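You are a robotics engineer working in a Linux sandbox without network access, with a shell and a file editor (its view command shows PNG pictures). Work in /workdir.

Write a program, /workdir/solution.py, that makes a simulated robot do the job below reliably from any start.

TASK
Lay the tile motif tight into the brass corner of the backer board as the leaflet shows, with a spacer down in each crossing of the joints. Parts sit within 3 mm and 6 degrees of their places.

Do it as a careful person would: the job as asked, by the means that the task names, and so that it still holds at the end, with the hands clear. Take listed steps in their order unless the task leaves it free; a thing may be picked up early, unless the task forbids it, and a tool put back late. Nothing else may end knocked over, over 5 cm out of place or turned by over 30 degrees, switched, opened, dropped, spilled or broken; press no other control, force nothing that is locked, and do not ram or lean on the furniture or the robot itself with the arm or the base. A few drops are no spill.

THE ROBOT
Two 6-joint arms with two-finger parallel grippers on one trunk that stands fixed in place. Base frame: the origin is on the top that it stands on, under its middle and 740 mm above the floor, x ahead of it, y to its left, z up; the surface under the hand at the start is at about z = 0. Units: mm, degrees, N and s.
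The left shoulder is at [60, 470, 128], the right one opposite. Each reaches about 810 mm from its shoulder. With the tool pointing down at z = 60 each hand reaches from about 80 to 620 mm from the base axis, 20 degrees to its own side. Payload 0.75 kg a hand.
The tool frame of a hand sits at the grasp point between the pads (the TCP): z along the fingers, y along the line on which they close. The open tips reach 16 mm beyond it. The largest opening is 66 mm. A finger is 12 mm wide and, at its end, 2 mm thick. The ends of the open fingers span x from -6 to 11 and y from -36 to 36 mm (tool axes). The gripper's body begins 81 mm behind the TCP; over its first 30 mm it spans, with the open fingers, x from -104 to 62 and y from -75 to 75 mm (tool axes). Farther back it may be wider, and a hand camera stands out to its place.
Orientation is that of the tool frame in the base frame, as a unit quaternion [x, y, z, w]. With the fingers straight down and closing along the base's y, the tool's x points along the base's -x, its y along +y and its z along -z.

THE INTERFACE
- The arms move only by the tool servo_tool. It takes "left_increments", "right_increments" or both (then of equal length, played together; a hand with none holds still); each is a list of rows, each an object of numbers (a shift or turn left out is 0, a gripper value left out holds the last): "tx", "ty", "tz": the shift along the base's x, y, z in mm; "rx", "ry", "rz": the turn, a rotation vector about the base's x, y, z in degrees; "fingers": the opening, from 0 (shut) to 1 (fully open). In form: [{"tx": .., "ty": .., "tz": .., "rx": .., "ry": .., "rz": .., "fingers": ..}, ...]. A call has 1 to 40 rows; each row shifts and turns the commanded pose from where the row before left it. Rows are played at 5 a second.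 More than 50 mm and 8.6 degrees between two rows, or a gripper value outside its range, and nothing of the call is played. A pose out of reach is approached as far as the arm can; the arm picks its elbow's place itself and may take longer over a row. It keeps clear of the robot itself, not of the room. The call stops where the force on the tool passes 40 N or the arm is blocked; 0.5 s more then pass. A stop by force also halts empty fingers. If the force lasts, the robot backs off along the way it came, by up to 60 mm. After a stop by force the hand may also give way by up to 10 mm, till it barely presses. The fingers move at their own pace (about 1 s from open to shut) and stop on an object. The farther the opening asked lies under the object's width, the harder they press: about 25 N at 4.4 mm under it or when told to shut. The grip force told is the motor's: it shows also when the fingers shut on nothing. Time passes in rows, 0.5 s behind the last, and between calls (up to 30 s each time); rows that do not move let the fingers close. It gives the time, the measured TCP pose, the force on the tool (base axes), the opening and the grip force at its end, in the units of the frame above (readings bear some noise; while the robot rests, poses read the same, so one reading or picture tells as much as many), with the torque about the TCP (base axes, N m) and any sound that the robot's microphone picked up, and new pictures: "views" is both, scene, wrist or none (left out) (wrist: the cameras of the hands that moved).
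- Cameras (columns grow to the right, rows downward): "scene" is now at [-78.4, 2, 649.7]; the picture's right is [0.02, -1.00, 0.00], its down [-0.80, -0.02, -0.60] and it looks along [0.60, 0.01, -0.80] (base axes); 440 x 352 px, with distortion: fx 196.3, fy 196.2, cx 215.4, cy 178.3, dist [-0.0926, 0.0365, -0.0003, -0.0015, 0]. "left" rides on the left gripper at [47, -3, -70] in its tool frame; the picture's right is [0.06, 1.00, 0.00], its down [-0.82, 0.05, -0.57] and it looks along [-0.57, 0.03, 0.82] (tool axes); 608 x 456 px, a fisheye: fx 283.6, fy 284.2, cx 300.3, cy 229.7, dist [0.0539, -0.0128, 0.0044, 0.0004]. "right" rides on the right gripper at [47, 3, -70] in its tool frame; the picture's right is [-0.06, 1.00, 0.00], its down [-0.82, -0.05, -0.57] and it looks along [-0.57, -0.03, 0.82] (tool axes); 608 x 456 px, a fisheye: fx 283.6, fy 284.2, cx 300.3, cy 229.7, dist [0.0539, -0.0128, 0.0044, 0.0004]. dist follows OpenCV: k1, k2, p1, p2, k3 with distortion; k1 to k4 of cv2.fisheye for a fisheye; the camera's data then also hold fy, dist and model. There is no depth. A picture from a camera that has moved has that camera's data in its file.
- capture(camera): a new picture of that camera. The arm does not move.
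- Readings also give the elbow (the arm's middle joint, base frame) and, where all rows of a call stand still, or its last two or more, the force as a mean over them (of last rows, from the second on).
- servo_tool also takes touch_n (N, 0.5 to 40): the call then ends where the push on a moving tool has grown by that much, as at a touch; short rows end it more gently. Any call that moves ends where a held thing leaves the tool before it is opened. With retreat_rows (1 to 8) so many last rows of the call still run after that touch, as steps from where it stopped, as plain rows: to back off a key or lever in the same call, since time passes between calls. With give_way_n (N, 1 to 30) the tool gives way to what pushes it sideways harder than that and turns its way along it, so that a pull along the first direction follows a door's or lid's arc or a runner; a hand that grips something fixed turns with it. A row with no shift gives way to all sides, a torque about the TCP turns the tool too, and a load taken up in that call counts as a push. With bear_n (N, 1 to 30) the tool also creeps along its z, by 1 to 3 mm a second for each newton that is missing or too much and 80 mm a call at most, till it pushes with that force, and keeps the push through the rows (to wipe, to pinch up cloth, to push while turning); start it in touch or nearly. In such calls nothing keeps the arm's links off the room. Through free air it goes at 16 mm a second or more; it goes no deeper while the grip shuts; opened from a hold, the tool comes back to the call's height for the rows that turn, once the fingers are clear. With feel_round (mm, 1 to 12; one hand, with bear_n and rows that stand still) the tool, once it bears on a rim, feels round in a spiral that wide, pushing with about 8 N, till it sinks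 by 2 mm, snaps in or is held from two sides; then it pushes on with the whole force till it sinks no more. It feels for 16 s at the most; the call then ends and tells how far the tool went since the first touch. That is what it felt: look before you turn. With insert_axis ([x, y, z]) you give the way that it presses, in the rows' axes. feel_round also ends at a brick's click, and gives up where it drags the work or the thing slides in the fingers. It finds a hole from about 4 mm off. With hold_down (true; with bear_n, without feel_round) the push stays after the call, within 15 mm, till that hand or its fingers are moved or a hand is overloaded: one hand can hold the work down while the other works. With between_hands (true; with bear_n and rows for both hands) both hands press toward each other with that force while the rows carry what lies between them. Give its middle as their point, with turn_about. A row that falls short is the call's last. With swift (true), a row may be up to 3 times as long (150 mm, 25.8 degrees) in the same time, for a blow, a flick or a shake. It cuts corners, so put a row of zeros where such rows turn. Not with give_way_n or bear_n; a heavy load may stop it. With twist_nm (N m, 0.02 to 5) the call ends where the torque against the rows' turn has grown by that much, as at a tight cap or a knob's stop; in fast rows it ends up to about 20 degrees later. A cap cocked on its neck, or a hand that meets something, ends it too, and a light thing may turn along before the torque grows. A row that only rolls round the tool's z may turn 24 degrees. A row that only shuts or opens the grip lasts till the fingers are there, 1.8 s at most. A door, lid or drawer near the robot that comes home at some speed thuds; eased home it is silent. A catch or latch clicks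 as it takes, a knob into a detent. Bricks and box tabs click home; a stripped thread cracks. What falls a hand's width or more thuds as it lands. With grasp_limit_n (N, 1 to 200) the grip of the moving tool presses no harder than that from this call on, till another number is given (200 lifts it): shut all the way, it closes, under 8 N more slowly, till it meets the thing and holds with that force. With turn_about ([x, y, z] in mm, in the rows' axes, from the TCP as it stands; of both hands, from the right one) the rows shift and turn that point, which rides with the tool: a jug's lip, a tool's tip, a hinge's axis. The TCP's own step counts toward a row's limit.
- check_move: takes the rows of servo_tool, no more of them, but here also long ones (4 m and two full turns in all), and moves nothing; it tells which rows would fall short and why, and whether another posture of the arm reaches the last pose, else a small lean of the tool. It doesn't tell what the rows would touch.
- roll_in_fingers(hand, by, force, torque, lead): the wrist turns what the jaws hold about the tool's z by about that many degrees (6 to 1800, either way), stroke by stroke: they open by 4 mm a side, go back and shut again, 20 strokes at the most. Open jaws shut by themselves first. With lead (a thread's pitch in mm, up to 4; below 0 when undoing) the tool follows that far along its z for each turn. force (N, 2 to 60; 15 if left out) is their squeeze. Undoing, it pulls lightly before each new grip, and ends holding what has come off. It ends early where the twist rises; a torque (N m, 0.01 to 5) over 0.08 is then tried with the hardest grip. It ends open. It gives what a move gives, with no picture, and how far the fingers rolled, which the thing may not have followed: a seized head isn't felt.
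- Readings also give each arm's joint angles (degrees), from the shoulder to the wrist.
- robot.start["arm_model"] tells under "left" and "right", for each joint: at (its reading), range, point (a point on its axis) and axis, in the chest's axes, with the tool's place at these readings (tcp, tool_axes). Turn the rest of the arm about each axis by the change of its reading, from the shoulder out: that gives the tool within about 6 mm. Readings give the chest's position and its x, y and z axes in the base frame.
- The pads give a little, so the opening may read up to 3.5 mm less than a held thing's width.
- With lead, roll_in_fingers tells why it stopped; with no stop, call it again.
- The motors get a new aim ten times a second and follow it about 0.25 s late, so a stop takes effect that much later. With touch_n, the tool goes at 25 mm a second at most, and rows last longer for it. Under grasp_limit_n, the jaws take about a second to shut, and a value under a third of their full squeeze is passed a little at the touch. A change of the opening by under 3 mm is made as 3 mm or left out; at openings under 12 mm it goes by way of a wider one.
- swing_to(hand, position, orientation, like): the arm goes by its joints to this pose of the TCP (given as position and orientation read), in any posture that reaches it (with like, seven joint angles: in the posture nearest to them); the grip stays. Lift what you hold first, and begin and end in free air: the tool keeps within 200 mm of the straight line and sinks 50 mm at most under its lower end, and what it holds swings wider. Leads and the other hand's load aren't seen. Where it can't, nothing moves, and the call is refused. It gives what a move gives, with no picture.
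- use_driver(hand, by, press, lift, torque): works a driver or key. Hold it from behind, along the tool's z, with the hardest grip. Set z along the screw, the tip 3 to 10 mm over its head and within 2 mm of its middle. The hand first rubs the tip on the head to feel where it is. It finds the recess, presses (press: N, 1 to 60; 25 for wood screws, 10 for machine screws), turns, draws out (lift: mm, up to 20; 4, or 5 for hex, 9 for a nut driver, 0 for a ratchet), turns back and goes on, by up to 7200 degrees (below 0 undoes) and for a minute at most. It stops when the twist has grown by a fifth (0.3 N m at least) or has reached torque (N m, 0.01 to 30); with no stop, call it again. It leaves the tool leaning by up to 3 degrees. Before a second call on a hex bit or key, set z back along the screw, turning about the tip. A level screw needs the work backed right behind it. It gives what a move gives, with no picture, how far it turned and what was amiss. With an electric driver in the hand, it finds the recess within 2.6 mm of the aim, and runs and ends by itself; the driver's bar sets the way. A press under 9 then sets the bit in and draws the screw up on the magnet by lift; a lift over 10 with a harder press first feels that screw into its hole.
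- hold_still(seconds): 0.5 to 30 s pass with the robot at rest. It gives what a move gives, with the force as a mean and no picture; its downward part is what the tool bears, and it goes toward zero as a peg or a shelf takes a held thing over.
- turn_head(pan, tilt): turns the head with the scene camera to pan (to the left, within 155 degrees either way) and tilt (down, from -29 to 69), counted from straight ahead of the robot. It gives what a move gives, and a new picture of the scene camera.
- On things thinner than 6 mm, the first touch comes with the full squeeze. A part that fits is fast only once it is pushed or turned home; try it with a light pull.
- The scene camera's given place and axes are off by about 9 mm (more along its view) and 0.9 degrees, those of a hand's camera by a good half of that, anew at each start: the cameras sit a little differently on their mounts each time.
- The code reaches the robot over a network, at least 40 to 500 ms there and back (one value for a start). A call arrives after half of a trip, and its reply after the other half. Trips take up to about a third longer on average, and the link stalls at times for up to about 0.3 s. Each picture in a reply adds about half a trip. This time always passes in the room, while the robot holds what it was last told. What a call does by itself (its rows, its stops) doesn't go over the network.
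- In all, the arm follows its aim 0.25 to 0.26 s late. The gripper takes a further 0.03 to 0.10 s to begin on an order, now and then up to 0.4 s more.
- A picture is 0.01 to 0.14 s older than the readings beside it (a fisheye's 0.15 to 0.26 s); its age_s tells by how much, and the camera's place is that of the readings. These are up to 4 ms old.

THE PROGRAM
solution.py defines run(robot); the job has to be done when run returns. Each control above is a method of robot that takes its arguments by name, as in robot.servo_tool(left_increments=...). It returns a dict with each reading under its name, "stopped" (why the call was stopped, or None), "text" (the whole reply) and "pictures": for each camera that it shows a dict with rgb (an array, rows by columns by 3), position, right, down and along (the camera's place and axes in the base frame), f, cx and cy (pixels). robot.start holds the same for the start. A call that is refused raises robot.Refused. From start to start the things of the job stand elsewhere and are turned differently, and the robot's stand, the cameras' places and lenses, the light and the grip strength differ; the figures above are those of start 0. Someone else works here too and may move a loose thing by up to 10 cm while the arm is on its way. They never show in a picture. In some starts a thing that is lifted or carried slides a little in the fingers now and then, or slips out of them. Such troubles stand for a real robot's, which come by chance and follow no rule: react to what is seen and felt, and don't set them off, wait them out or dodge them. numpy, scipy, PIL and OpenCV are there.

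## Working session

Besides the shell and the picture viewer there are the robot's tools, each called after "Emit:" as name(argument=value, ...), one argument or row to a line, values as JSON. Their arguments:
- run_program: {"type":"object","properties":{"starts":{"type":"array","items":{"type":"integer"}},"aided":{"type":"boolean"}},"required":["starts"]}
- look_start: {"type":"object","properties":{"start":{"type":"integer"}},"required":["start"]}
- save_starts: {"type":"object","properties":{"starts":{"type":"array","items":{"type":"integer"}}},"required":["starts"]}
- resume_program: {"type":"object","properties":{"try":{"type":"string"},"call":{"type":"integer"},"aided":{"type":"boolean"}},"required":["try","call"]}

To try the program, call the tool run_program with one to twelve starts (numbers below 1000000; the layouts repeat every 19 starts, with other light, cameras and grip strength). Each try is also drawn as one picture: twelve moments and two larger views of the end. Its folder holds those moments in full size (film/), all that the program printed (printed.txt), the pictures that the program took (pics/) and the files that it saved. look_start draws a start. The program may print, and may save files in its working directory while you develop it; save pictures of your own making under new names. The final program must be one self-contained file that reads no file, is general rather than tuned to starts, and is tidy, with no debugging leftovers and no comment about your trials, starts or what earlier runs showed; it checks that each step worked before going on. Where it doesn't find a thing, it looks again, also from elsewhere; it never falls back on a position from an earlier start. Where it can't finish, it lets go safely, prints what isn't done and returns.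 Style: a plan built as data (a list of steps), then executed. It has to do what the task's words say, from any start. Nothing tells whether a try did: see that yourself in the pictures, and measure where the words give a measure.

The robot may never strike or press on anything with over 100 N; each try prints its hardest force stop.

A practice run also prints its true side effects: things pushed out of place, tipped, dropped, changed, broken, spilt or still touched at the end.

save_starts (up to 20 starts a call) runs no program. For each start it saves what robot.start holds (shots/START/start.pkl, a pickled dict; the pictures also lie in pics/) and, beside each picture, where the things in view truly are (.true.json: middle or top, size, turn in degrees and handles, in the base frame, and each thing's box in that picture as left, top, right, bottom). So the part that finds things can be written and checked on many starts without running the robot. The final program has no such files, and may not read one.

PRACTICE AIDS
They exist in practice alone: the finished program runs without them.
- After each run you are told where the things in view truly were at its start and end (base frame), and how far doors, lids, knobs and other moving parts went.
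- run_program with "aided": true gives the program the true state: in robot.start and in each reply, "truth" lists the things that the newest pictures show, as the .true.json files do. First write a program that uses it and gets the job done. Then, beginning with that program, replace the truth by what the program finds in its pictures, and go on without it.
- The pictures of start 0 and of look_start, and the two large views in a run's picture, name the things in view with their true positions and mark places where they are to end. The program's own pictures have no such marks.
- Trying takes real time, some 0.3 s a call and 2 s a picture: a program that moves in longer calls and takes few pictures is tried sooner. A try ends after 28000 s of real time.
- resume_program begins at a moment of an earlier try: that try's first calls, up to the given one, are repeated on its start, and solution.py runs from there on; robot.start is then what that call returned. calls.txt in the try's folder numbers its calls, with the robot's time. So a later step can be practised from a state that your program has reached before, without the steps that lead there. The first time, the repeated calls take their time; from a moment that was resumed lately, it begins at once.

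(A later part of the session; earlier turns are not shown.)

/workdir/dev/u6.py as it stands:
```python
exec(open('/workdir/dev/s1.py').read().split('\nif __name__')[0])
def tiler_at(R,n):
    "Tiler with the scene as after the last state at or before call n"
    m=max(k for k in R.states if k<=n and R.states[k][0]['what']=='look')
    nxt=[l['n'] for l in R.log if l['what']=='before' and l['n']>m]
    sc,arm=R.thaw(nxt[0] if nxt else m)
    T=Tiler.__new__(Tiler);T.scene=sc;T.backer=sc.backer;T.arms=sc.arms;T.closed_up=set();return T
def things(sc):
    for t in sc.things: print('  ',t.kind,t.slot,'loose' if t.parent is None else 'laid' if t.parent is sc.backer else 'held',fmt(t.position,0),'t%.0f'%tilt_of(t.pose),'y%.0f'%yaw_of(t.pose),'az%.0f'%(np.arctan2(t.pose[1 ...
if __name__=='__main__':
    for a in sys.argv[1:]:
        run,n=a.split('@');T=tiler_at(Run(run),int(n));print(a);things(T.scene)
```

```bash
cd /workdir; sed -n 381,700p src/f_*.py; cat src/g_*.py
```

```text
        def ways(thing):
            return self.tile_ways(self.tile_grips(thing), slot)

        def place():
            return self.landing(slot, turn, grip)

        tile = self.choose_tile(slot)
        if tile.steep or not np.isfinite(price(ways(tile))):
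            self.study(tile)
        for _ in range(3):
            if np.isfinite(price(ways(tile))):
                break
            arm, grip, opening = cheapest(self.tile_grips(tile), f"take a {tile.kind} tile")
            self.take_tile(arm, tile, grip, opening)
            self.set_down(arm, lambda there: tilt_of(there.pose) < 97 if there.steep else price(ways(there)) < 8)
        arm, grip, opening, turn = cheapest(ways(tile), "take a tile to its place")
        self.take_tile(arm, tile, grip, opening)
        self.carry(arm, place())
        self.lower(arm, place, 14, 1.8, 3.0)
        self.lower(arm, place, -0.2, 2.6, 1.6)
        self.find_again(self.let_go(arm, 3.5), tile)

    def claim_tile(self, slot):
        """Counts a loose tile as laid if pushes will get it into a slot. Tells whether one is."""
        kind, turns = MOTIF[slot]
        for tile in self.scene.loose(kind):
            local = inv(self.backer.pose) @ tile.pose
            left = OUTWARD @ local[:3, 3] - self.wanted(slot)
            if (left.min() > -3 and left.max() < 22 and tilt_of(local) < 5
                    and abs(local[2, 3] - RAIL_TOP) < 3.5
                    and any(abs(wrap(yaw_of(local) - turn)) < 12 for turn in turns)):
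                tile.parent, tile.slot = self.backer, slot
                tile.local = flat(*local[:2, 3], RAIL_TOP, yaw_of(local))
                tile.doubt = variance(1, 1, 0, 0, 0, 1)
                self.closed_up.discard(slot)
        return slot in self.scene.tiles

    def poise_finger(self, tile, out, offset):
        """Brings one fingertip of open jaws over a spot near a tile, with the other one raised.

        Shutting moves it against out. Gives the hand, the finger's side and the pose at the spot.
        """
        def stance(side, lean):
            rot = pointing_down(np.arctan2(out[1], out[0]) / RAD - 90 * side, lean) @ rot_x(15 * side)
            spot = tile.local[:3, 3] + offset + UP * 0.06 * abs(lean)
            return self.backer.pose @ pose(spot - rot @ fingertip(side), rot)

        def effort(arm, side, lean):
            frame, points = stance(side, lean), finger_points(Arm.FULL_OPENING)
            turning = abs(arm.joints_for(frame)[5] - arm.q[5]) / 400
            return (self.cost(arm, frame, points, tile, self.backer, margin=0.5)
                    + (lean / 25) ** 2 + turning + arm.parked)

        choices = itertools.product(self.arms, (-1, 1), (0, 10, -10, 20, -20, 30, -30))
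        arm, side, lean = cheapest([(effort(*choice), *choice) for choice in choices], "push a tile")
        self.travel(arm, raised(stance(side, lean), 17), Arm.FULL_OPENING)
        arm.settle(raised(stance(side, lean), 15), 2.0, 4.0, fingertip(side))
        arm.nudge(stance(side, lean), fingertip(side), look=True)
        self.scene.look(arm)
        return arm, side, stance(side, lean)

    def stroke(self, arm, tile, opening, shift):
        """Shuts the jaws to an opening, which should shift a tile so, and sees what it has done."""
        arm.set_fingers(max(opening, 14), look=True)
        tile.local, tile.doubt = shifted(tile.local, shift), variance(2, 2, 0, 0, 0, 2.5)
        self.scene.look(arm)
        if tile.share < 0.4:
            raise Trouble("a pushed tile is not where it should be")

    def push_tile(self, slot, axis, to):
        """Sets one fingertip down behind a tile and closes the jaws till the tile lies at to."""
        def finger_beyond(opening):
            """How far the fingertip is from the backer's middle, less half a tile."""
            return out @ apply(inv(self.backer.pose) @ arm.pose, fingertip(side, opening)) - TILE / 2

        tile, out = self.scene.tiles[slot], OUTWARD[axis]
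        arm, side, stance = self.poise_finger(tile, out, out * (TILE / 2 + 4.5) - UP * 7.4)
        if not arm.settle(stance, 3.2, 2.2, fingertip(side)):
            raise Trouble("a finger does not get down behind a tile")
        at_rail = slot[axis] == 0
        for _ in range(3):
            left = self.lies(slot)[axis] - to
            if left < (0.7 if at_rail else 0.3):
                break
            goal = to + (-0.5 if at_rail else 0.5 if left > 1.2 else 0)
            opening = (goal + arm.push_error - finger_beyond(0)) / (finger_beyond(1) - finger_beyond(0))
            if arm.opening - opening < 3.5:
                arm.set_fingers(arm.opening + 4)
            self.stroke(arm, tile, opening, out * (max(goal, to) - self.lies(slot)[axis]))
            error = np.clip(finger_beyond(arm.opening) - self.lies(slot)[axis], -2, 2)
            arm.push_error += 0.6 * (error - arm.push_error)
        arm.set_fingers(Arm.FULL_OPENING)
        arm.nudge(raised(arm.pose, 20), step=7)

    def drag_tile(self, slot, axis, to):
        """Presses one fingertip on a tile's face and closes the jaws till the tile lies at to."""
        tile, sign = self.scene.tiles[slot], np.sign(self.lies(slot)[axis] - to)
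        out = sign * OUTWARD[axis]
        arm, side, _ = self.poise_finger(tile, out, out * 6 - UP * 3.5)
        for _ in range(4):
            before = sign * (self.lies(slot)[axis] - to)
            if before < 0.7:
                break
            self.stroke(arm, tile, arm.opening - 2 * before - 2, -out * before / 2)
            if sign * (self.lies(slot)[axis] - to) > before - 0.5 and arm.lift_force < 15:
                arm.nudge(raised(arm.pose, -3), fingertip(side, arm.opening))
        arm.nudge(raised(arm.pose, 20), step=7, look=True)
        tile.doubt = variance(1, 1, 0, 0, 0, 1)
        self.scene.look(arm)

    def lay_tile(self, slot):
        if slot not in self.scene.tiles and not self.claim_tile(slot):
            self.place_tile(slot)
            if not self.claim_tile(slot):
                raise Trouble("a tile has not come down where it should")
        for _ in range(6):
            left = self.lies(slot) - self.wanted(slot) - np.where(np.equal(slot, 0), 1.0, 0.5)
            left[[(slot[0] + 1, slot[1]) in self.scene.tiles, (slot[0], slot[1] + 1) in self.scene.tiles]] = -1
            if slot in self.closed_up or left.max() < 0:
                self.closed_up.add(slot)
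                return
            self.push_tile(slot, left.argmax(), self.wanted(slot)[left.argmax()])
        raise Trouble("a tile does not close up to its place")

    def close_up(self):
        """Pushes the outer tiles in, where the joints are still wide."""
        for axis, line in itertools.product((0, 1), (1, 0, 2)):
            slot = (line, 2) if axis else (2, line)
            if self.lies(slot)[axis] > PITCH + 0.7:
                self.push_tile(slot, axis, PITCH)

    # -- spacers

    def corners(self, crossing):
        """Where the corners of the four tiles round a crossing lie, by their slots."""
        slots = [(crossing[0] + i, crossing[1] + j) for i in (0, 1) for j in (0, 1)]
        middle = np.mean([self.lies(slot) for slot in slots], axis=0)
        return {slot: min(apply(self.scene.tiles[slot].local, Tile.vertices) @ OUTWARD.T,
                          key=lambda corner: np.linalg.norm(corner - middle)) for slot in slots}

    def seat(self, crossing, turn=0):
        """A spacer's pose in the middle of the opening between four tiles."""
        corners = self.corners(crossing)
        before, places = np.equal(list(corners), crossing), list(corners.values())
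        low, high = np.where(before, places, -99).max(0), np.where(before, 99, places).min(0)
        return self.backer.pose @ pose((low + high) / 2 @ OUTWARD + UP * RAIL_TOP, rot_z(turn))

    def open_crossing(self, crossing):
        """Drags back the tiles that have strayed into the way of a spacer's cross."""
        def stray(slot, axis):
            """How far a tile lies from its place towards the crossing."""
            off = self.lies(slot)[axis] - FIRST_PLACE - LAYING_PITCH * slot[axis]
            return off if slot[axis] == crossing[axis] else -off

        for _ in range(4):
            corners = self.corners(crossing)
            gap, axis, *pair = min((corners[b][axis] - corners[a][axis], axis, a, b) for axis in (0, 1)
                                   for a, b in itertools.permutations(corners, 2) if a[axis] < b[axis])
            if gap > NARROWEST_GAP:
                return
            slot = max(pair, key=lambda each: stray(each, axis))
            by = max(stray(slot, axis), 3.0 - gap) * (-1 if slot[axis] == crossing[axis] else 1)
            self.drag_tile(slot, axis, self.lies(slot)[axis] + by)
        raise Trouble("a joint is too narrow for its spacer")

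    def seatings(self, arm, crossing, grip):
        """The four ways to turn a spacer in a crossing, as (cost, turn)."""
        seat, points = self.seat(crossing), finger_points(2 * KNOB + 10)
        return [(self.cost(arm, seat @ flat(0, 0, 0, turn) @ grip, points, margin=0), turn)
                for turn in ANY_WAY]

    def spacer_ways(self, spacer, crossing):
        """The ways to take a spacer by its knob straight to a crossing, as (cost, arm, grip).

        The fingers lean against its axis, so that the hand's camera sees the cross under the disc.
        """
        ways = []
        for arm, lean, turn in itertools.product(self.arms, (40, 46, 34, 28), range(0, 90, 15)):
            own = []
            for grip in (spacer_grip(10, turn + quarter, lean) for quarter in ANY_WAY):
                frame = spacer.pose @ grip
                if frame[2, 2] < -0.68:
                    cost = self.cost(arm, frame, finger_points(2 * KNOB + 10), spacer)
                    own.append((cost + 3 * (1 + frame[2, 2]) + 2 * abs(frame[2, 1]), grip))
            if np.isfinite(price(own)):
                cost = price(own) + price(self.seatings(arm, crossing, own[0][1])) + abs(lean - 40) / 6
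                ways.append((cost + arm.parked, arm, *cheapest(own, "take a spacer")))
        return ways

    def righting_ways(self, spacer):
        """The ways to take a spacer so as to put it down better, as (cost, arm, grip, width)."""
        ways, about_face = [], pose(2 * TIP * (1, 0, 0), rot_z(180))
        for height, width, most in ((1, 2 * DISC, 180), (11, 2 * KNOB, 76)):
            points = finger_points(width + 8)
            for turn, lean in itertools.product(range(0, 360, 10), range(4, most + 1, 8)):
                grip = spacer_grip(height, turn, lean)
                for arm, way in itertools.product(self.arms, (grip, grip @ about_face)):
                    frame = spacer.pose @ way
                    if frame[2, 2] < -0.7 and abs(frame[2, 1]) < 0.6:
                        cost = self.cost(arm, frame, points, spacer, margin=-3.5)
                        cost += max(lean - 76, 0) / 8 + 3 * abs(frame[2, 1]) + 2 * (1 + frame[2, 2])
                        ways.append((cost + arm.parked, arm, way, width))
        return ways

    def take_spacer(self, arm, spacer, grip, width):
        """Takes a spacer, unless it turns out to lie otherwise. Tells whether it did."""
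        for back in (34, 14):
            before, frame = spacer.pose, spacer.pose @ grip
            goal = shifted(frame, -back * frame[:3, 2])
            if back > 20:
                view = self.travel(arm, goal, width + 24)
            else:
                arm.move(goal, opening=width + 9, look=True)
                view = self.scene.look(arm)
            self.find_again(view, spacer)
            if before[:3, 2] @ spacer.pose[:3, 2] < np.cos(14 * RAD):
                return False
            tipping = rot_of(np.cross(before[:3, 2], spacer.pose[:3, 2]) / RAD)
            grip = inv(spacer.pose) @ pose(spacer.position, tipping @ before[:3, :3]) @ grip
        frame = spacer.pose @ grip
        arm.settle(shifted(frame, -14 * frame[:3, 2]), 2.5, 4.0)
        self.close_on(arm, spacer, grip, width)
        return True

    def fetch_spacer(self, crossing):
        """Takes a spacer by its knob, after righting one if need be. Gives the hand and its seating."""
        def suits(spacer):
            return tilt_of(spacer.pose) > 90 or np.isfinite(price(self.spacer_ways(spacer, crossing)))

        studied = []
        for _ in range(12):
            spacers = self.at_hand("spacer")
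            ways = [(*way, s) for s in spacers for way in self.spacer_ways(s, crossing)]
            if np.isfinite(price(ways)):
                arm, grip, spacer = cheapest(ways, "take a spacer")
                if self.take_spacer(arm, spacer, grip, 2 * KNOB):
                    cost, turn = min(self.seatings(arm, crossing, inv(spacer.local)))
                    if np.isfinite(cost):
                        return arm, turn
            elif unsure := [s for s in spacers if s not in studied]:
                studied.append(unsure[0])
                self.study(unsure[0])
                continue
            else:
                ways = [(*way, s) for s in spacers for way in self.righting_ways(s)]
                arm, grip, width, spacer = cheapest(ways, "right a spacer")
                self.take_spacer(arm, spacer, grip, width)
            if arm.held:
                self.set_down(arm, suits)
        raise Trouble("no spacer gets into the fingers")

    def is_down(self, view, spacer, crossing):
        """Whether a spacer that is down in a crossing suits a view as well as any other."""
        self.scene.things.remove(spacer)
        sunk = Spacer(self.seat(crossing))
        self.scene.refit(view, sunk, (0.8, 0.8, 0.5, 2, 2, 0.1), 3)
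        rival = self.scene.spacer_at(view, sunk.position) or sunk
        down = sunk.match > max(0.7, rival.match - 0.04) and sunk.position[2] < RAIL_TOP + 2.4
        spacer.pose = (sunk if down else rival).pose
        self.scene.things.append(spacer)
        return down

    def sink(self, arm, crossing, turn):
        """Lets the held spacer down into a crossing. Where it catches, it is lifted and turned a little."""
        def seat():
            return self.seat(crossing, turn + twist)

        spacer, hover = arm.held, BLADE_DEPTH + 2.5
        for twist in (0, 0, 0, 5, -5, 0):
            self.lower(arm, seat, hover, 1.3, 2.0)
            for _ in range(3):
                self.bring(arm, seat())
                x, y, height = spacer.position - seat()[:3, 3]
                if np.hypot(x, y) > 3 or height > BLADE_DEPTH - 1.5:
                    break
                if height < 1.6:
                    return
            arm.nudge(raised(arm.pose, hover - height))
        raise Trouble("a spacer does not go into its crossing")

    def spacers_by(self, crossing):
        return [spacer for spacer in self.scene.loose("spacer")
                if np.linalg.norm(spacer.position - self.seat(crossing)[:3, 3]) < 12]

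    def claim_spacer(self, view, crossing):
        """Counts a loose spacer as set if a view shows it down in a crossing. Tells whether one is."""
        for spacer in self.spacers_by(crossing)[:1]:
            if self.is_down(view, spacer, crossing):
                spacer.ride_on(self.backer)
                spacer.slot = crossing
        return crossing in self.scene.spacers

    def set_spacer(self, crossing):
        if crossing in self.scene.spacers or (
                self.spacers_by(crossing) and self.claim_spacer(self.look_at_backer(), crossing)):
            return
        if not self.spacers_by(crossing):
            self.open_crossing(crossing)
        arm, turn = self.fetch_spacer(crossing)
        self.carry(arm, self.seat(crossing, turn))
        self.sink(arm, crossing, turn)
        if not self.claim_spacer(self.let_go(arm, 10), crossing):
            raise Trouble("a spacer is not down in its crossing")

    # -- the finished work

    def inspect(self):
        """Looks over the motif, and checks each part against its place."""
        view = self.look_at_backer()
        if len(self.scene.tiles) < len(MOTIF):
            raise Trouble("not all tiles are to be seen in their places")
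        for crossing, spacer in self.scene.spacers.items():
            if not self.is_down(view, spacer, crossing):
                spacer.ride_on(None)
                raise Trouble("a spacer has come out of its crossing")
        for slot in MOTIF:
            if np.linalg.norm(self.lies(slot) - PITCH * (np.array(slot) - 1)) > 2.7 or self.skew(slot) > 5:
                raise Trouble("a tile is off its place")


# ---------------------------------------------------------------------------------- the plan

TRIES = 7
PLAN = [
    ("free the hands", Tiler.free_hands, ()),
    ("find the boards", Tiler.find_boards, ()),
    ("find the parts", Tiler.survey, ()),
    *[(f"lay the {kind} tile in row {row + 1}, column {column + 1}", Tiler.lay_tile, ((row, column),))
      for (row, column), (kind, _) in MOTIF.items()],
    *[(f"set spacer {i + 1}", Tiler.set_spacer, (crossing,)) for i, crossing in enumerate(CROSSINGS)],
    ("close up the joints", Tiler.close_up, ()),
    ("check the motif", Tiler.inspect, ()),
    ("clear the hands", Tiler.clear_hands, ()),
]


def carry_out(tiler):
    """Goes through the plan. Gives the number of the step that went wrong, if one did."""
    for number, (name, skill, arguments) in enumerate(PLAN):
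        try:
            skill(tiler, *arguments)
        except Trouble as trouble:
            print(f"{name}: {trouble}")
            return number
    return None


def run(robot):
    tiler, setbacks = Tiler(robot), []
    while (failed := carry_out(tiler)) is not None:
        setbacks.append(failed)
        tiler.note_setback()
        if setbacks.count(failed) == TRIES:
            tiler.give_up()
            print("Not done:", "; ".join(name for name, _, _ in PLAN[max(setbacks):-1]))
            return
    print("The motif is laid and its spacers are set.")
```

```bash
cd /workdir; cat dev/w6.py; cat dev/harness.py; python3 dev/w6.py 015 2>&1 | cut -c1-220 | head -80
```

```text
exec(open('/workdir/dev/u6.py').read().split('\nif __name__')[0])
# for each trouble: the thing nearest to the fingertips as believed before, and the nearest true things
for d in sorted(glob.glob('/workdir/runs/%s_start*'%sys.argv[1])):
    R=Run(d.split('/')[-1])
    for n,stack,text in R.troubles():
        if 'no hand' in text: continue
        m=max(l['n'] for l in R.log if l['what']=='before' and l['n']<=n)
        sc,arm=R.thaw(m);tip=apply(arm.pose,TIP);t=min(sc.things,key=lambda t:np.linalg.norm(t.position-tip+(0,0,30)))
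        tr=[x for x in R.calls[m]['r'].get('truth',[]) if 'board' not in x['name']]
        near=sorted(tr,key=lambda x:np.linalg.norm(np.array(x['centre'])-t.position))[:2]
        print(d.split('start')[1],n,m,text[:34],'|',t.kind,fmt(t.position,0),'t%.0f'%tilt_of(t.pose),'|',*[(x['name'][:6],fmt(x['centre'],0),x.get('tilt')) for x in near])


# ---- dev harness
import pickle, traceback, functools
LOG = []; STACK = []
def _strip(r):
    r = dict(r)
    if r.get("pictures"):
        r["pictures"] = {k: {a: b for a, b in p.items() if a != "rgb"} for k, p in r["pictures"].items()}
    return r
class Spy:
    def __init__(s, robot):
        s.robot = robot; s.start = robot.start; s.Refused = robot.Refused; s.n = 0
    def __getattr__(s, name):
        def call(**kw):
            r = getattr(s.robot, name)(**kw); s.n += 1
            LOG.append(dict(what="call", n=s.n, name=name, kw=kw, r=_strip(r), stack=list(STACK)))
            return r
        return call
def _state(sc):
    return dict(clutter=sc.clutter and (sc.clutter.depths, sc.clutter.places), slots={id(t): t.slot for t in sc.things}, boards=[b.pose for b in sc.boards], shares=[(b.seen, b.expected) for b in sc.fixtures],
                things=[(id(t), t.kind, t.pose, "loose" if t.parent is None else "backer" if t.parent is sc.backer else t.parent.side, t.seen, t.expected, t.match) for t in sc.things],
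                arms={a.side: dict(pose=a.pose, camera=a.camera, opening=a.opening, offsets=a.offsets.copy(), gain=a.gain, push_error=a.push_error, q=a.q, parked=a.parked, held_width=a.held_width) for a in sc.arms})
import io
class _P(pickle.Pickler):
    def persistent_id(s, o):
        if isinstance(o, type) and o.__name__ in ("Tiler", "Scene", "Arm", "Servo", "Linkage", "Clutter", "Board", "Rails", "Tile", "Spacer"): return o.__name__
        if o is SPY: return "robot"
        if isinstance(o, np.ndarray) and o.size > 5000: return "big%d" % o.ndim
def _freeze(sc):
    b = io.BytesIO(); _P(b, 4).dump(sc); return b.getvalue()
def _trace(cls, name, snap=False):
    f = getattr(cls, name)
    @functools.wraps(f)
    def g(self, *a, **k):
        STACK.append(name + "".join(" %s" % (x,) for x in a if isinstance(x, (tuple, int, np.integer))))
        if name == "look": LOG.append(dict(what="before", n=SPY.n + (a[0].picture is None), side=a[0].side, scene=_freeze(self)))
        try:
            return f(self, *a, **k)
        except Exception as e:
            if not getattr(e, "logged", 0):
                if not isinstance(e, Trouble):
                    e = Trouble("BUG " + traceback.format_exc()[-500:])
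                e.logged = 1; LOG.append(dict(what="trouble", n=SPY.n, text=str(e), stack=list(STACK)))
            raise e
        finally:
            if snap:
                LOG.append(dict(what=name, n=SPY.n, stack=list(STACK), side=a[0].side if name == "look" else None, state=_state(getattr(self, "scene", self))))
            STACK.pop()
    setattr(cls, name, g)
for _n in ("look", "locate", "update", "find_boards"): _trace(Scene, _n, True)
for _c in (Handler, Tiler):
  for _n in [n for n in vars(_c) if not n.startswith("_") and n not in ("cost", "wanted", "lies", "landing", "seat", "seatings", "check_hold", "skew", "bring", "corners", "spacers_by") and callable(vars(_c)[n]) and not isinstance(vars(_c)[n], staticmethod)]:
    _trace(_c, _n, _n in ("lay_tile", "set_spacer", "close_up", "is_down", "inspect"))
PLAN = [(a, getattr(Tiler, b.__name__, b), c) for a, b, c in PLAN]
_run = run
def run(robot):
    global SPY
    SPY = Spy(robot)
    try:
        _run(SPY)
    except Exception:
        print(traceback.format_exc()[-700:])
    pickle.dump(dict(start=_strip(robot.start), log=LOG), open("log.pkl", "wb"))
57 20 19 slipped (on purpose) | corner (356 -75 59) t13 | ('corner', '(356 -73 54)', 13) ('tile s', '(367 -219 29)', 0)
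57 60 59 slipped (on purpose) | teal (233 -117 57) t5 | ('plain ', '(232 -114 52)', 6) ('plain ', '(264 -191 29)', 0)
57 103 102 slipped (on purpose) | corner (286 127 65) t9 | ('corner', '(285 129 61)', 9) ('plain ', '(221 225 17)', 0)
57 146 145 slipped (on purpose) | blue (335 -324 74) t41 | ('plain ', '(335 -319 73)', 42) ('tile s', '(367 -219 29)', 0)
57 186 185 slipped (on purpose) | yellow (272 -147 73) t35 | ('plain ', '(271 -146 68)', 36) ('corner', '(249 -79 31)', 0)
58 19 18 slipped (on purpose) | corner (444 66 57) t19 | ('corner', '(449 70 51)', 19) ('plain ', '(437 146 17)', 0)
58 61 60 slipped (on purpose) | teal (387 -315 68) t58 | ('plain ', '(389 -312 66)', 58) ('tile s', '(353 -336 29)', 0)
58 104 103 slipped (on purpose) | corner (232 -90 59) t4 | ('corner', '(232 -88 55)', 4) ('plain ', '(265 -196 29)', 0)
58 127 127 a corner part is not where it was | corner (228 -95 21) t40 | ('corner', '(230 -95 20)', 39) ('plain ', '(265 -196 29)', 0)
59 19 18 slipped (on purpose) | corner (286 100 74) t31 | ('corner', '(274 100 68)', 27) ('plain ', '(319 168 17)', 0)
59 60 59 slipped (on purpose) | teal (278 -466 67) t3 | ('plain ', '(269 -465 63)', 2) ('corner', '(242 -342 29)', 0)
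59 113 113 a corner part is not where it was | corner (411 167 36) t89 | ('corner', '(399 163 37)', 90) ('plain ', '(319 168 17)', 0)
59 147 146 slipped (on purpose) | yellow (257 267 22) t0 | ('plain ', '(248 268 17)', 0) ('corner', '(237 253 55)', 28)
59 192 191 slipped (on purpose) | blue (306 290 69) t33 | ('plain ', '(294 293 66)', 32) ('plain ', '(248 268 17)', 0)
59 243 242 slipped (on purpose) | yellow (435 62 66) t10 | ('plain ', '(423 61 63)', 10) ('corner', '(393 38 31)', 0)
60 34 33 slipped (on purpose) | corner (388 40 59) t19 | ('corner', '(393 41 53)', 18) ('workwe', '(570 15 43)', 0)
60 76 75 slipped (on purpose) | teal (362 20 61) t10 | ('plain ', '(367 22 57)', 11) ('corner', '(363 92 31)', 0)
60 114 114 a corner part is not where it was | corner (341 -475 0) t176 | ('tile s', '(323 -272 29)', 0) ('plain ', '(222 -305 29)', 0)
60 144 143 slipped (on purpose) | corner (228 -99 58) t10 | ('corner', '(231 -99 53)', 11) ('plain ', '(217 -146 29)', 0)
60 185 184 slipped (on purpose) | corner (379 271 22) t0 | ('corner', '(384 271 17)', 0) ('plain ', '(375 255 57)', 7)
60 228 227 slipped (on purpose) | yellow (279 267 69) t36 | ('plain ', '(285 267 66)', 37) ('corner', '(384 271 17)', 0)
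61 19 18 slipped (on purpose) | blue (309 178 22) t0 | ('plain ', '(313 181 17)', 0) ('corner', '(305 205 53)', 10)
61 59 58 slipped (on purpose) | teal (383 -130 58) t13 | ('plain ', '(387 -126 54)', 13) ('corner', '(370 -27 31)', 0)
61 99 98 slipped (on purpose) | corner (276 -206 70) t26 | ('corner', '(279 -203 66)', 24) ('plain ', '(280 -245 29)', 0)
61 141 140 slipped (on purpose) | blue (360 161 68) t37 | ('plain ', '(363 165 64)', 38) ('corner', '(360 275 17)', 0)
61 185 184 slipped (on purpose) | yellow (292 84 62) t23 | ('plain ', '(296 85 58)', 25) ('plain ', '(317 -28 31)', 0)
62 19 18 slipped (on purpose) | corner (392 218 22) t0 | ('corner', '(392 217 17)', 0) ('corner', '(395 194 54)', 5)
62 58 57 slipped (on purpose) | yellow (199 275 22) t23 | ('plain ', '(201 274 15)', 16) ('plain ', '(173 293 59)', 23)
62 103 102 slipped (on purpose) | corner (450 -313 65) t13 | ('corner', '(450 -314 60)', 13) ('tile s', '(412 -317 29)', 0)
62 132 132 there is no place to put a corner  | corner (509 -315 28) t172 | ('corner', '(502 -315 34)', 180) ('tile s', '(412 -317 29)', 0)
62 183 183 a corner tile does not lie as it d | corner (387 -247 48) t89 | ('corner', '(388 -253 49)', 90) ('tile s', '(315 -234 29)', 0)
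62 237 236 slipped (on purpose) | yellow (198 276 20) t17 | ('plain ', '(200 274 14)', 16) ('plain ', '(217 254 58)', 8)
62 276 275 slipped (on purpose) | corner (395 373 20) t19 | ('corner', '(396 370 14)', 17) ('plain ', '(370 368 60)', 11)
63 20 19 slipped (on purpose) | corner (304 -53 65) t3 | ('corner', '(309 -51 60)', 3) ('tile s', '(314 -173 29)', 0)
63 60 59 slipped (on purpose) | spacer (402 -185 31) t1 | ('tile s', '(394 -171 29)', 0) ('plain ', '(419 -209 63)', 13)
63 111 110 slipped (on purpose) | corner (206 -80 58) t17 | ('corner', '(209 -79 54)', 18) ('plain ', '(211 -146 29)', 0)
63 128 125 the right arm stopped short: stopp | corner (209 -85 43) t17 | ('corner', '(211 -81 38)', 15) ('plain ', '(211 -146 29)', 0)
63 146 145 the right arm stopped short: stopp | corner (210 -84 73) t15 | ('corner', '(212 -80 68)', 15) ('plain ', '(211 -146 29)', 0)
63 174 174 a corner part does not get to its  | corner (221 -25 38) t1 | ('corner', '(223 -22 33)', 2) ('plain ', '(279 -30 31)', 0)
63 226 225 slipped (on purpose) | corner (154 262 20) t20 | ('corner', '(157 265 16)', 19) ('plain ', '(132 276 57)', 4)
63 283 282 slipped (on purpose) | corner (224 -35 36) t0 | ('corner', '(225 -32 31)', 0) ('plain ', '(244 -29 49)', 15)
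63 326 326 a corner part does not get to its  | yellow (241 -33 46) t0 | ('plain ', '(244 -31 41)', 0) ('corner', '(226 -32 31)', 0)
63 373 373 a corner part does not get to its  | yellow (242 -34 46) t0 | ('plain ', '(245 -30 41)', 1) ('corner', '(226 -31 31)', 0)
63 420 420 a corner part does not get to its  | yellow (243 -33 46) t0 | ('plain ', '(245 -31 42)', 2) ('corner', '(225 -25 51)', 2)
64 19 18 slipped (on purpose) | blue (351 197 22) t0 | ('plain ', '(355 200 17)', 0) ('corner', '(374 175 58)', 21)
64 60 59 slipped (on purpose) | teal (481 -336 65) t18 | ('plain ', '(487 -336 63)', 19) ('tile s', '(447 -341 29)', 0)
64 111 111 a corner part is not where it was | corner (445 163 36) t89 | ('corner', '(446 159 37)', 90) ('plain ', '(355 201 17)', 0)
64 150 149 slipped (on purpose) | corner (399 306 73) t70 | ('corner', '(402 304 71)', 71) ('plain ', '(425 277 17)', 0)
64 231 230 slipped (on purpose) | yellow (216 352 22) t0 | ('plain ', '(219 351 17)', 0) ('plain ', '(231 333 56)', 2)
64 286 284 no yellow part is to be seen | blue (364 34 36) t0 | ('plain ', '(368 35 31)', 0) ('corner', '(421 36 31)', 0)
64 304 303 slipped (on purpose) | yellow (398 115 77) t48 | ('plain ', '(401 113 74)', 48) ('corner', '(421 36 31)', 0)
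65 22 22 a corner part is not where it was | corner (274 -223 34) t0 | ('corner', '(330 -234 29)', 0) ('plain ', '(280 -145 29)', 0)
65 39 38 slipped (on purpose) | corner (219 40 66) t6 | ('corner', '(223 40 62)', 6) ('plain ', '(280 -145 29)', 0)
65 77 76 slipped (on purpose) | teal (355 -269 74) t28 | ('plain ', '(360 -270 70)', 27) ('tile s', '(382 -175 29)', 0)
65 120 119 slipped (on purpose) | corner (272 95 65) t2 | ('corner', '(277 95 61)', 0) ('plain ', '(293 47 31)', 0)
65 165 164 slipped (on purpose) | blue (332 -258 71) t47 | ('plain ', '(334 -258 68)', 47) ('tile s', '(382 -175 29)', 0)
65 206 205 slipped (on purpose) | corner (340 421 19) t19 | ('corner', '(343 419 14)', 19) ('plain ', '(369 426 60)', 9)
66 35 34 slipped (on purpose) | corner (256 303 67) t39 | ('corner', '(250 305 62)', 38) ('corner', '(286 327 17)', 0)
66 73 70 the left arm stopped short: stoppe | teal (319 418 19) t19 | ('plain ', '(314 418 15)', 17) ('corner', '(286 327 17)', 0)
66 91 90 slipped (on purpose) | teal (368 301 69) t36 | ('plain ', '(362 302 64)', 36) ('corner', '(387 232 17)', 0)
66 132 131 slipped (on purpose) | corner (242 -189 67) t41 | ('corner', '(236 -189 63)', 41) ('plain ', '(230 -145 29)', 0)
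66 172 171 slipped (on purpose) | blue (178 71 63) t8 | ('plain ', '(174 73 61)', 7) ('corner', '(343 77 31)', 0)
66 186 186 a blue part is not where it was | blue (166 68 22) t41 | ('plain ', '(165 69 20)', 42) ('corner', '(343 77 31)', 0)
66 204 204 a blue part has turned too far in  | blue (286 75 65) t0 | ('plain ', '(281 76 53)', 44) ('corner', '(343 77 31)', 0)
66 258 257 slipped (on purpose) | yellow (150 238 60) t1 | ('plain ', '(147 239 56)', 1) ('corner', '(286 326 17)', 0)
66 274 271 the left arm stopped short: stoppe | yellow (149 238 17) t14 | ('plain ', '(145 239 14)', 14) ('corner', '(286 326 17)', 0)
67 19 18 slipped (on purpose) | corner (396 -33 56) t26 | ('corner', '(389 -43 53)', 26) ('workwe', '(570 -35 43)', 0)
67 60 60 a teal part is not where it was | teal (236 -352 34) t0 | ('plain ', '(297 -338 29)', 0) ('corner', '(230 -275 29)', 0)
67 77 76 slipped (on purpose) | spacer (481 -364 12) t116 | ('tile s', '(476 -372 10)', 117) ('plain ', '(440 -352 55)', 14)
67 119 118 slipped (on purpose) | corner (306 122 68) t34 | ('corner', '(301 119 64)', 35) ('corner', '(351 43 31)', 0)
67 169 168 slipped (on purpose) | teal (213 212 22) t0 | ('plain ', '(209 209 17)', 0) ('plain ', '(222 229 62)', 8)
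67 213 212 slipped (on purpose) | yellow (151 206 61) t15 | ('plain ', '(148 202 58)', 14) ('plain ', '(209 209 17)', 0)
69 19 18 slipped (on purpose) | corner (332 16 67) t6 | ('corner', '(336 21 63)', 4) ('plain ', '(280 -145 29)', 0)
69 60 59 slipped (on purpose) | teal (274 294 70) t38 | ('plain ', '(273 295 68)', 37) ('plain ', '(234 295 17)', 0)
69 103 102 slipped (on purpose) | spacer (171 -158 12) t116 | ('tile s', '(169 -158 10)', 116) ('corner', '(161 -145 57)', 0)
69 158 157 slipped (on purpose) | blue (404 177 62) t3 | ('plain ', '(405 181 59)', 5) ('corner', '(350 73 31)', 0)
69 200 199 slipped (on purpose) | corner (350 336 22) t0 | ('corner', '(349 339 17)', 0) ('plain ', '(326 366 56)', 5)
69 228 228 a yellow part has turned too far i | yellow (288 15 65) t0 | ('plain ', '(291 15 63)', 27) ('plain ', '(296 72 31)', 0)
```

```bash
cd /workdir; cat dev/lg.py | head -120; cat dev/w7.py; cat dev/exp15.py
```

```text
exec(open('/workdir/dev/dbg.py').read())
import os
class Run:
    def __init__(s,name):
        s.dir=glob.glob('/workdir/runs/'+name.replace(':','_start'))[0];D=pickle.load(open(s.dir+'/log.pkl','rb'));s.start=D['start'];s.log=D['log']
        s.calls={l['n']:l for l in s.log if l['what']=='call'};s.states={}
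        for l in s.log:
            if 'state' in l: s.states.setdefault(l['n'],[]).append(l)
        s.files=dict(zip([n for n,l in s.calls.items() if l['r'].get('pictures')],sorted(f for f in glob.glob(s.dir+'/pics/*.png') if '/000_' not in f)))
    def picture(s,n,side):
        p=dict((s.calls[n]['r'] if n else s.start)['pictures'][side]);p['rgb']=cv2.imread(s.files[n] if n else f'{s.dir}/pics/000_{side}.png')[...,::-1];return p
    def scene(s,n,which=-1):
        st=s.states[n][which]['state'];side=[l['side'] for l in s.states[n] if l['side']][0];a=st['arms'][side]
        v=View(s.picture(n,side),a['gain']);v.pose=a['pose']@a['camera'];Fingers(a['pose'],a['opening']).mask(v)
        B=[Board(st['boards'][0],110,110,26,'grey'),Board(st['boards'][1],115,140,12,'wood'),Board(st['boards'][2],115,140,24,'wood')]
        B.append(Rails(B[0].pose,B[0]));T=[]
        for i,k,P,par,*_ in st['things']:
            t=Spacer(P) if k=='spacer' else Tile(P,k);t.where=par;T.append(t)
        return v,B,T,a
    def image(s,n,z=1,crop=None,raw=False,which=-1):
        v,B,T,a=s.scene(n,which);im=cv2.resize(np.clip(v.rgb,0,255).astype('uint8'),None,fx=z,fy=z,interpolation=cv2.INTER_CUBIC)
        held=[t for t in T if t.where in('left','right')]
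        for b in ([] if raw else held+B+[t for t in T if t not in held]):
            P,uv,nr,c,nm=edge_samples(v,b,[] if b in held else [x for x in B+T if x not in held])
            if b in held: b.mask(v,4) if 0 else None
            o,w=match_edges(v,uv,nr,c,2)
            for p,oo,ww in zip(uv,o,w): cv2.circle(im,tuple((((p+.5)*z-.5)*16).astype(int)),13,(0,255,0) if ww>.3 and abs(oo)<1.2 else (255,0,255),-1,cv2.LINE_AA,4)
            if b in held: b.mask(v,4)
        if crop:
            c=(v.project(apply(a['pose'],TIP))*z).astype(int);h=int(crop*z);im=cv2.copyMakeBorder(im,h,h,h,h,0)[c[1]+h//4:c[1]+2*h-h//4,c[0]:c[0]+2*h]
        im=im[::-1,::-1].copy();cv2.putText(im,'%s %d %s'%(s.dir.split('/')[-1],n,'>'.join(x.split()[0] for x in s.calls[n]['stack'][-3:])),(3,14),0,.45,(255,255,0),1);return im
    def thaw(s,n):
        "the scene as it was just before the look at call n: (scene, arm)"
        import io
        l=[l for l in s.log if l['what']=='before' and l['n']==n][0];run=s
        class U(pickle.Unpickler):
            def persistent_load(u,x): return None if x in('robot','big3') else run.states[n][0]['state']['clutter'][0] if x=='big2' else globals()[x]
        sc=U(io.BytesIO(l['scene'])).load();arm=sc.arms[l['side']=='right'];arm.take(dict(s.calls[n]['r'],pictures={arm.side:s.picture(n,arm.side)}));return sc,arm
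    def trace(s,a,b):
        for l in s.log:
            if not a<=l['n']<=b: continue
            if l['what']=='trouble': print('   !!',l['text'])
            if l['what']=='call' and l['name']=='servo_tool':
                d=[k for k in l['kw'] if 'incr' in k][0].split('_')[0];r=l['r'];x=''
                if l['n'] in s.states:
                    st=s.states[l['n']][-1]['state'];Bi=inv(st['boards'][0]);x='tip'+fmt(apply(Bi@st['arms'][d]['pose'],TIP))+' B%d/%d'%tuple(np.add(st['shares'][0],st['shares'][3]))
                    tip=apply(st['arms'][d]['pose'],TIP);T=sorted(st['things'],key=lambda t:(t[3]!=d,np.linalg.norm(t[2][:3,3]-tip)))[:1]
                    for i,k,P,par,se,ex,m in T:
                        Q=Bi@P;x+=' %s/%s%s y%.1f t%.1f %d/%d'%(k[:2],par[0],fmt(Q[:3,3]),wrap(yaw_of(Q),90),tilt_of(Q),se,ex)+(' m%.2f'%m if k=='spacer' else '')
                print(l['n'],d[0],'>'.join(y.split()[0][:9] for y in l['stack'][-1:]),'r%d'%len(l['kw'][d+'_increments']),'o%.1f'%r[d+'_opening'],'g%.0f'%r[d+'_grip_force'],'F%s'%fmt(r[d+'_wrist_force'],0),x)
    def troubles(s):
        return [(l['n'],'>'.join(l['stack']),l['text']) for l in s.log if l['what']=='trouble']
def fmt(v,d=1): return '('+' '.join('%.*f'%(d,x) for x in v)+')'
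if __name__=='__main__':
    cmd,*A=sys.argv[1:]
    if cmd=='tr': Run(A[0]).trace(int(A[1]),int(A[2]))
    if cmd=='tb':
        for d in sorted(glob.glob('/workdir/runs/%s_start*'%A[0])):
            for t in Run(d.split('/')[-1]).troubles(): print(d.split('start')[1],*t)
    if cmd in('im','crop','raw','rawcrop'):
        ims=[]
        for a in A:
            run,ns=a.split('@');R=Run(run)
            ims+=[R.image(int(n),*((2,100) if 'crop' in cmd else (1,None)),raw='raw' in cmd) for n in ns.split(',')]
        show('a',tile_up(ims,min(len(ims),3 if 'crop' in cmd else 2)))
exec(open('/workdir/dev/u6.py').read().split('\nif __name__')[0])
def replay(R,n,kind):
    sc,arm=R.thaw(n);view=sc.look(arm);tip=apply(arm.pose,TIP);t=min(sc.loose(kind),key=lambda t:np.linalg.norm(t.position-tip+(0,0,30)))
    return sc,arm,view,t
def draw(view,sc,things,z=1):
    im=cv2.resize(np.clip(view.rgb,0,255).astype('uint8'),None,fx=z,fy=z)
    for b in things:
        P,uv,nr,c,nm=edge_samples(view,b,sc.standing());o,w=match_edges(view,uv,nr,c,2)
        for p,oo,ww in zip(uv,o,w): cv2.circle(im,tuple((((p+.5)*z-.5)*16).astype(int)),13,(0,255,0) if ww>.3 and abs(oo)<1.2 else (255,0,255),-1,cv2.LINE_AA,4)
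    return im[::-1,::-1].copy()
if __name__=='__main__':
  ims=[]
  for a in sys.argv[1:]:
    run,n,kind=a.split('@');R=Run(run);sc,arm,view,t=replay(R,int(n),kind)
    print(a,'before',fmt(t.position),'t%.0f'%tilt_of(t.pose),[(b.seen,b.expected) for b in sc.fixtures]);ims.append(draw(view,sc,[t]+sc.fixtures))
    ok=sc.locate(view,t);print(ok,fmt(t.position),'t%.0f'%tilt_of(t.pose),t.seen,t.expected,t.sides,t.match);ims.append(draw(view,sc,[t]))
  show('a',tile_up(ims,2))


# ---- experiment: let tiles fall on awkward places, to practise the recovery
_carry = Handler.carry; _done = []; _rng = None
def _spoil(w, arm, place):
    global _rng
    sc, t = w.scene, arm.held
    if _rng is None: _rng = np.random.default_rng(int(abs(sc.backer.position[0]) * 1000))
    key = STACK[0]
    if t.kind == "spacer" or "set_down" in " ".join(STACK) or key in _done: return _carry(w, arm, place)
    _done.append(key)
    for _ in range(300):
        mode = _rng.choice(["gap", "gap", "stack", "edge", "turned", "rail"])
        rot = pointing_down(_rng.uniform(0, 360), _rng.uniform(-15, 15)); z = _rng.uniform(58, 68)
        if mode in ("gap", "edge"):
            b = sc.boards[_rng.integers(3)]; ax = _rng.integers(2); p = _rng.uniform(-90, 90, 2); p[ax] = _rng.choice([-1, 1]) * (b.corners[2][ax] + _rng.uniform(2, 14))
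            p = apply(b.pose, (*p, 0))
            gap = sum(o.within(p) > -35 for o in sc.boards) > 1
            if gap != (mode == "gap"): continue
        elif mode == "stack":
            L = sc.loose(); p = L[_rng.integers(len(L))].position * (1, 1, 0) + np.r_[_rng.uniform(-30, 30, 2), 0]
        elif mode == "rail":
            p = apply(sc.backer.pose, (_rng.uniform(-90, 90), _rng.uniform(40, 100), 0))
        else:
            b = sc.boards[_rng.integers(1, 3)]; p = apply(b.pose, (*_rng.uniform(-70, 70, 2), 0))
        if mode in ("gap", "turned"):
            rot = pointing_down(_rng.uniform(0, 360), _rng.choice([-1, 1]) * _rng.uniform(30, 50)); z += 8
        goal = pose(p + UP * z, rot @ t.local[:3, :3])
        frame = goal @ inv(t.local)
        if np.isfinite(w.cost(arm, frame, arm.points(66), margin=3)) and sc.clutter.depth(p) < -50: break
    w.travel(arm, frame); arm.set_fingers(66)
    print("drop", SPY.n, mode, p.round(), round(tilt_of(goal)))
    raise Trouble("slipped (on purpose)")
Handler.carry = _spoil
PLAN = PLAN[:8] + [PLAN[-1]]
```

```bash
cd /workdir; python3 dev/lg.py tb 015 | grep -v "on purpose" | cut -c1-260; python3 dev/w7.py 015:58@127@corner 015:59@113@corner 015:64@111@corner 015:66@186@blue
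```

```text
58 115 lay_tile (0, 2)>place_tile (0, 2) no hand can take a corner tile
58 127 lay_tile (0, 2)>place_tile (0, 2)>study>find_again a corner part is not where it was
58 137 lay_tile (0, 2)>place_tile (0, 2) no hand can take a corner tile
58 148 lay_tile (0, 2)>place_tile (0, 2) no hand can take a corner tile
58 159 lay_tile (0, 2)>place_tile (0, 2) no hand can take a corner tile
58 170 lay_tile (0, 2)>place_tile (0, 2) no hand can take a corner tile
59 113 lay_tile (0, 2)>place_tile (0, 2)>take_tile>find_again a corner part is not where it was
60 114 lay_tile (0, 2)>place_tile (0, 2)>study>find_again a corner part is not where it was
62 115 lay_tile (0, 2)>place_tile (0, 2) no hand can take a corner tile
62 132 lay_tile (0, 2)>place_tile (0, 2)>set_down there is no place to put a corner part down
62 149 lay_tile (0, 2)>place_tile (0, 2) no hand can take a corner tile
62 160 lay_tile (0, 2)>place_tile (0, 2) no hand can take a corner tile
62 183 lay_tile (0, 2)>place_tile (0, 2)>take_tile a corner tile does not lie as it did
63 128 lay_tile (0, 2)>place_tile (0, 2)>take_tile>close_on the right arm stopped short: stopped in row 6 (right hand): the held thing left the tool; the commanded pose is now the measured one
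63 146 lay_tile (0, 2)>place_tile (0, 2)>carry>travel>cruise the right arm stopped short: stopped in row 14 (right hand): the held thing left the tool; the commanded pose is now the measured one
63 174 lay_tile (0, 2)>place_tile (0, 2)>lower a corner part does not get to its place
63 326 lay_tile (0, 2)>place_tile (0, 2)>lower 14 a corner part does not get to its place
63 373 lay_tile (0, 2)>place_tile (0, 2)>lower 14 a corner part does not get to its place
63 420 lay_tile (0, 2)>place_tile (0, 2)>lower 14 a corner part does not get to its place
64 111 lay_tile (0, 2)>place_tile (0, 2)>take_tile>find_again a corner part is not where it was
64 286 lay_tile (1, 1)>place_tile (1, 1)>choose_tile (1, 1)>at_hand no yellow part is to be seen
65 22 lay_tile (0, 0)>place_tile (0, 0)>take_tile>find_again a corner part is not where it was
66 73 lay_tile (0, 1)>place_tile (0, 1)>take_tile>close_on the left arm stopped short: stopped in row 6 (left hand): the held thing left the tool; the commanded pose is now the measured one
66 186 lay_tile (1, 0)>place_tile (1, 0)>take_tile>find_again a blue part is not where it was
66 204 lay_tile (1, 0)>place_tile (1, 0)>lower 14 a blue part has turned too far in the fingers
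66 274 lay_tile (1, 1)>place_tile (1, 1)>take_tile>close_on the left arm stopped short: stopped in row 6 (left hand): the held thing left the tool; the commanded pose is now the measured one
67 60 lay_tile (0, 1)>place_tile (0, 1)>take_tile>find_again a teal part is not where it was
69 228 lay_tile (1, 1)>place_tile (1, 1)>lower 14 a yellow part has turned too far in the fingers
015:58@127@corner before (227.9 -95.1 21.0) t40 [(50, 75), (0, 0), (81, 92), (47, 54)]
False (227.9 -98.1 21.7) t40 112 235 {np.str_('(0, 1) (1, 2)'): 0, np.str_('(0, 1) (0, 2)'): 0, np.str_('0'): 23, np.str_('(0, 1) (1, 0)'): 0, np.str_('(0, 0) (1, 2)'): 0, np.str_('1'): 19, np.str_('2'): 24, np.str_('split'): 21, np.str_('(0, 0) (0, 2)'): 0, np.str_('3'): 25, np.str_('(0, 0) (1, 1)'): 0} 0.4765957446808511
015:59@113@corner before (411.3 167.1 36.3) t89 [(74, 98), (36, 40), (39, 67), (60, 85)]
False (411.5 167.1 37.1) t89 101 195 {np.str_('(1, 0) (1, 1)'): 4, np.str_('(1, 0) (0, 1)'): 3, np.str_('0'): 0, np.str_('(1, 0) (0, 2)'): 31, np.str_('(1, 0) (1, 2)'): 32, np.str_('1'): 0, np.str_('2'): 1, np.str_('split'): 30, np.str_('3'): 0} 0.517948717948718
015:64@111@corner before (444.8 163.3 35.8) t89 [(83, 94), (40, 44), (10, 10), (114, 164)]
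False (444.6 162.8 37.0) t90 76 163 {np.str_('(1, 0) (1, 1)'): 4, np.str_('(1, 0) (0, 1)'): 5, np.str_('0'): 0, np.str_('(1, 0) (0, 2)'): 31, np.str_('(1, 0) (1, 2)'): 32, np.str_('1'): 0, np.str_('2'): 1, np.str_('split'): 0, np.str_('3'): 3} 0.4662576687116564
015:66@186@blue before (165.8 67.5 22.0) t41 [(62, 65), (19, 19), (0, 7), (13, 28)]
False (166.2 67.6 22.4) t41 106 195 {np.str_('0'): 25, np.str_('(0, 0) (1, 2)'): 0, np.str_('1'): 24, np.str_('2'): 19, np.str_('(0, 0) (0, 2)'): 0, np.str_('3'): 38, np.str_('(0, 0) (0, 1)'): 0, np.str_('(0, 0) (1, 1)'): 0} 0.5435897435897435
```

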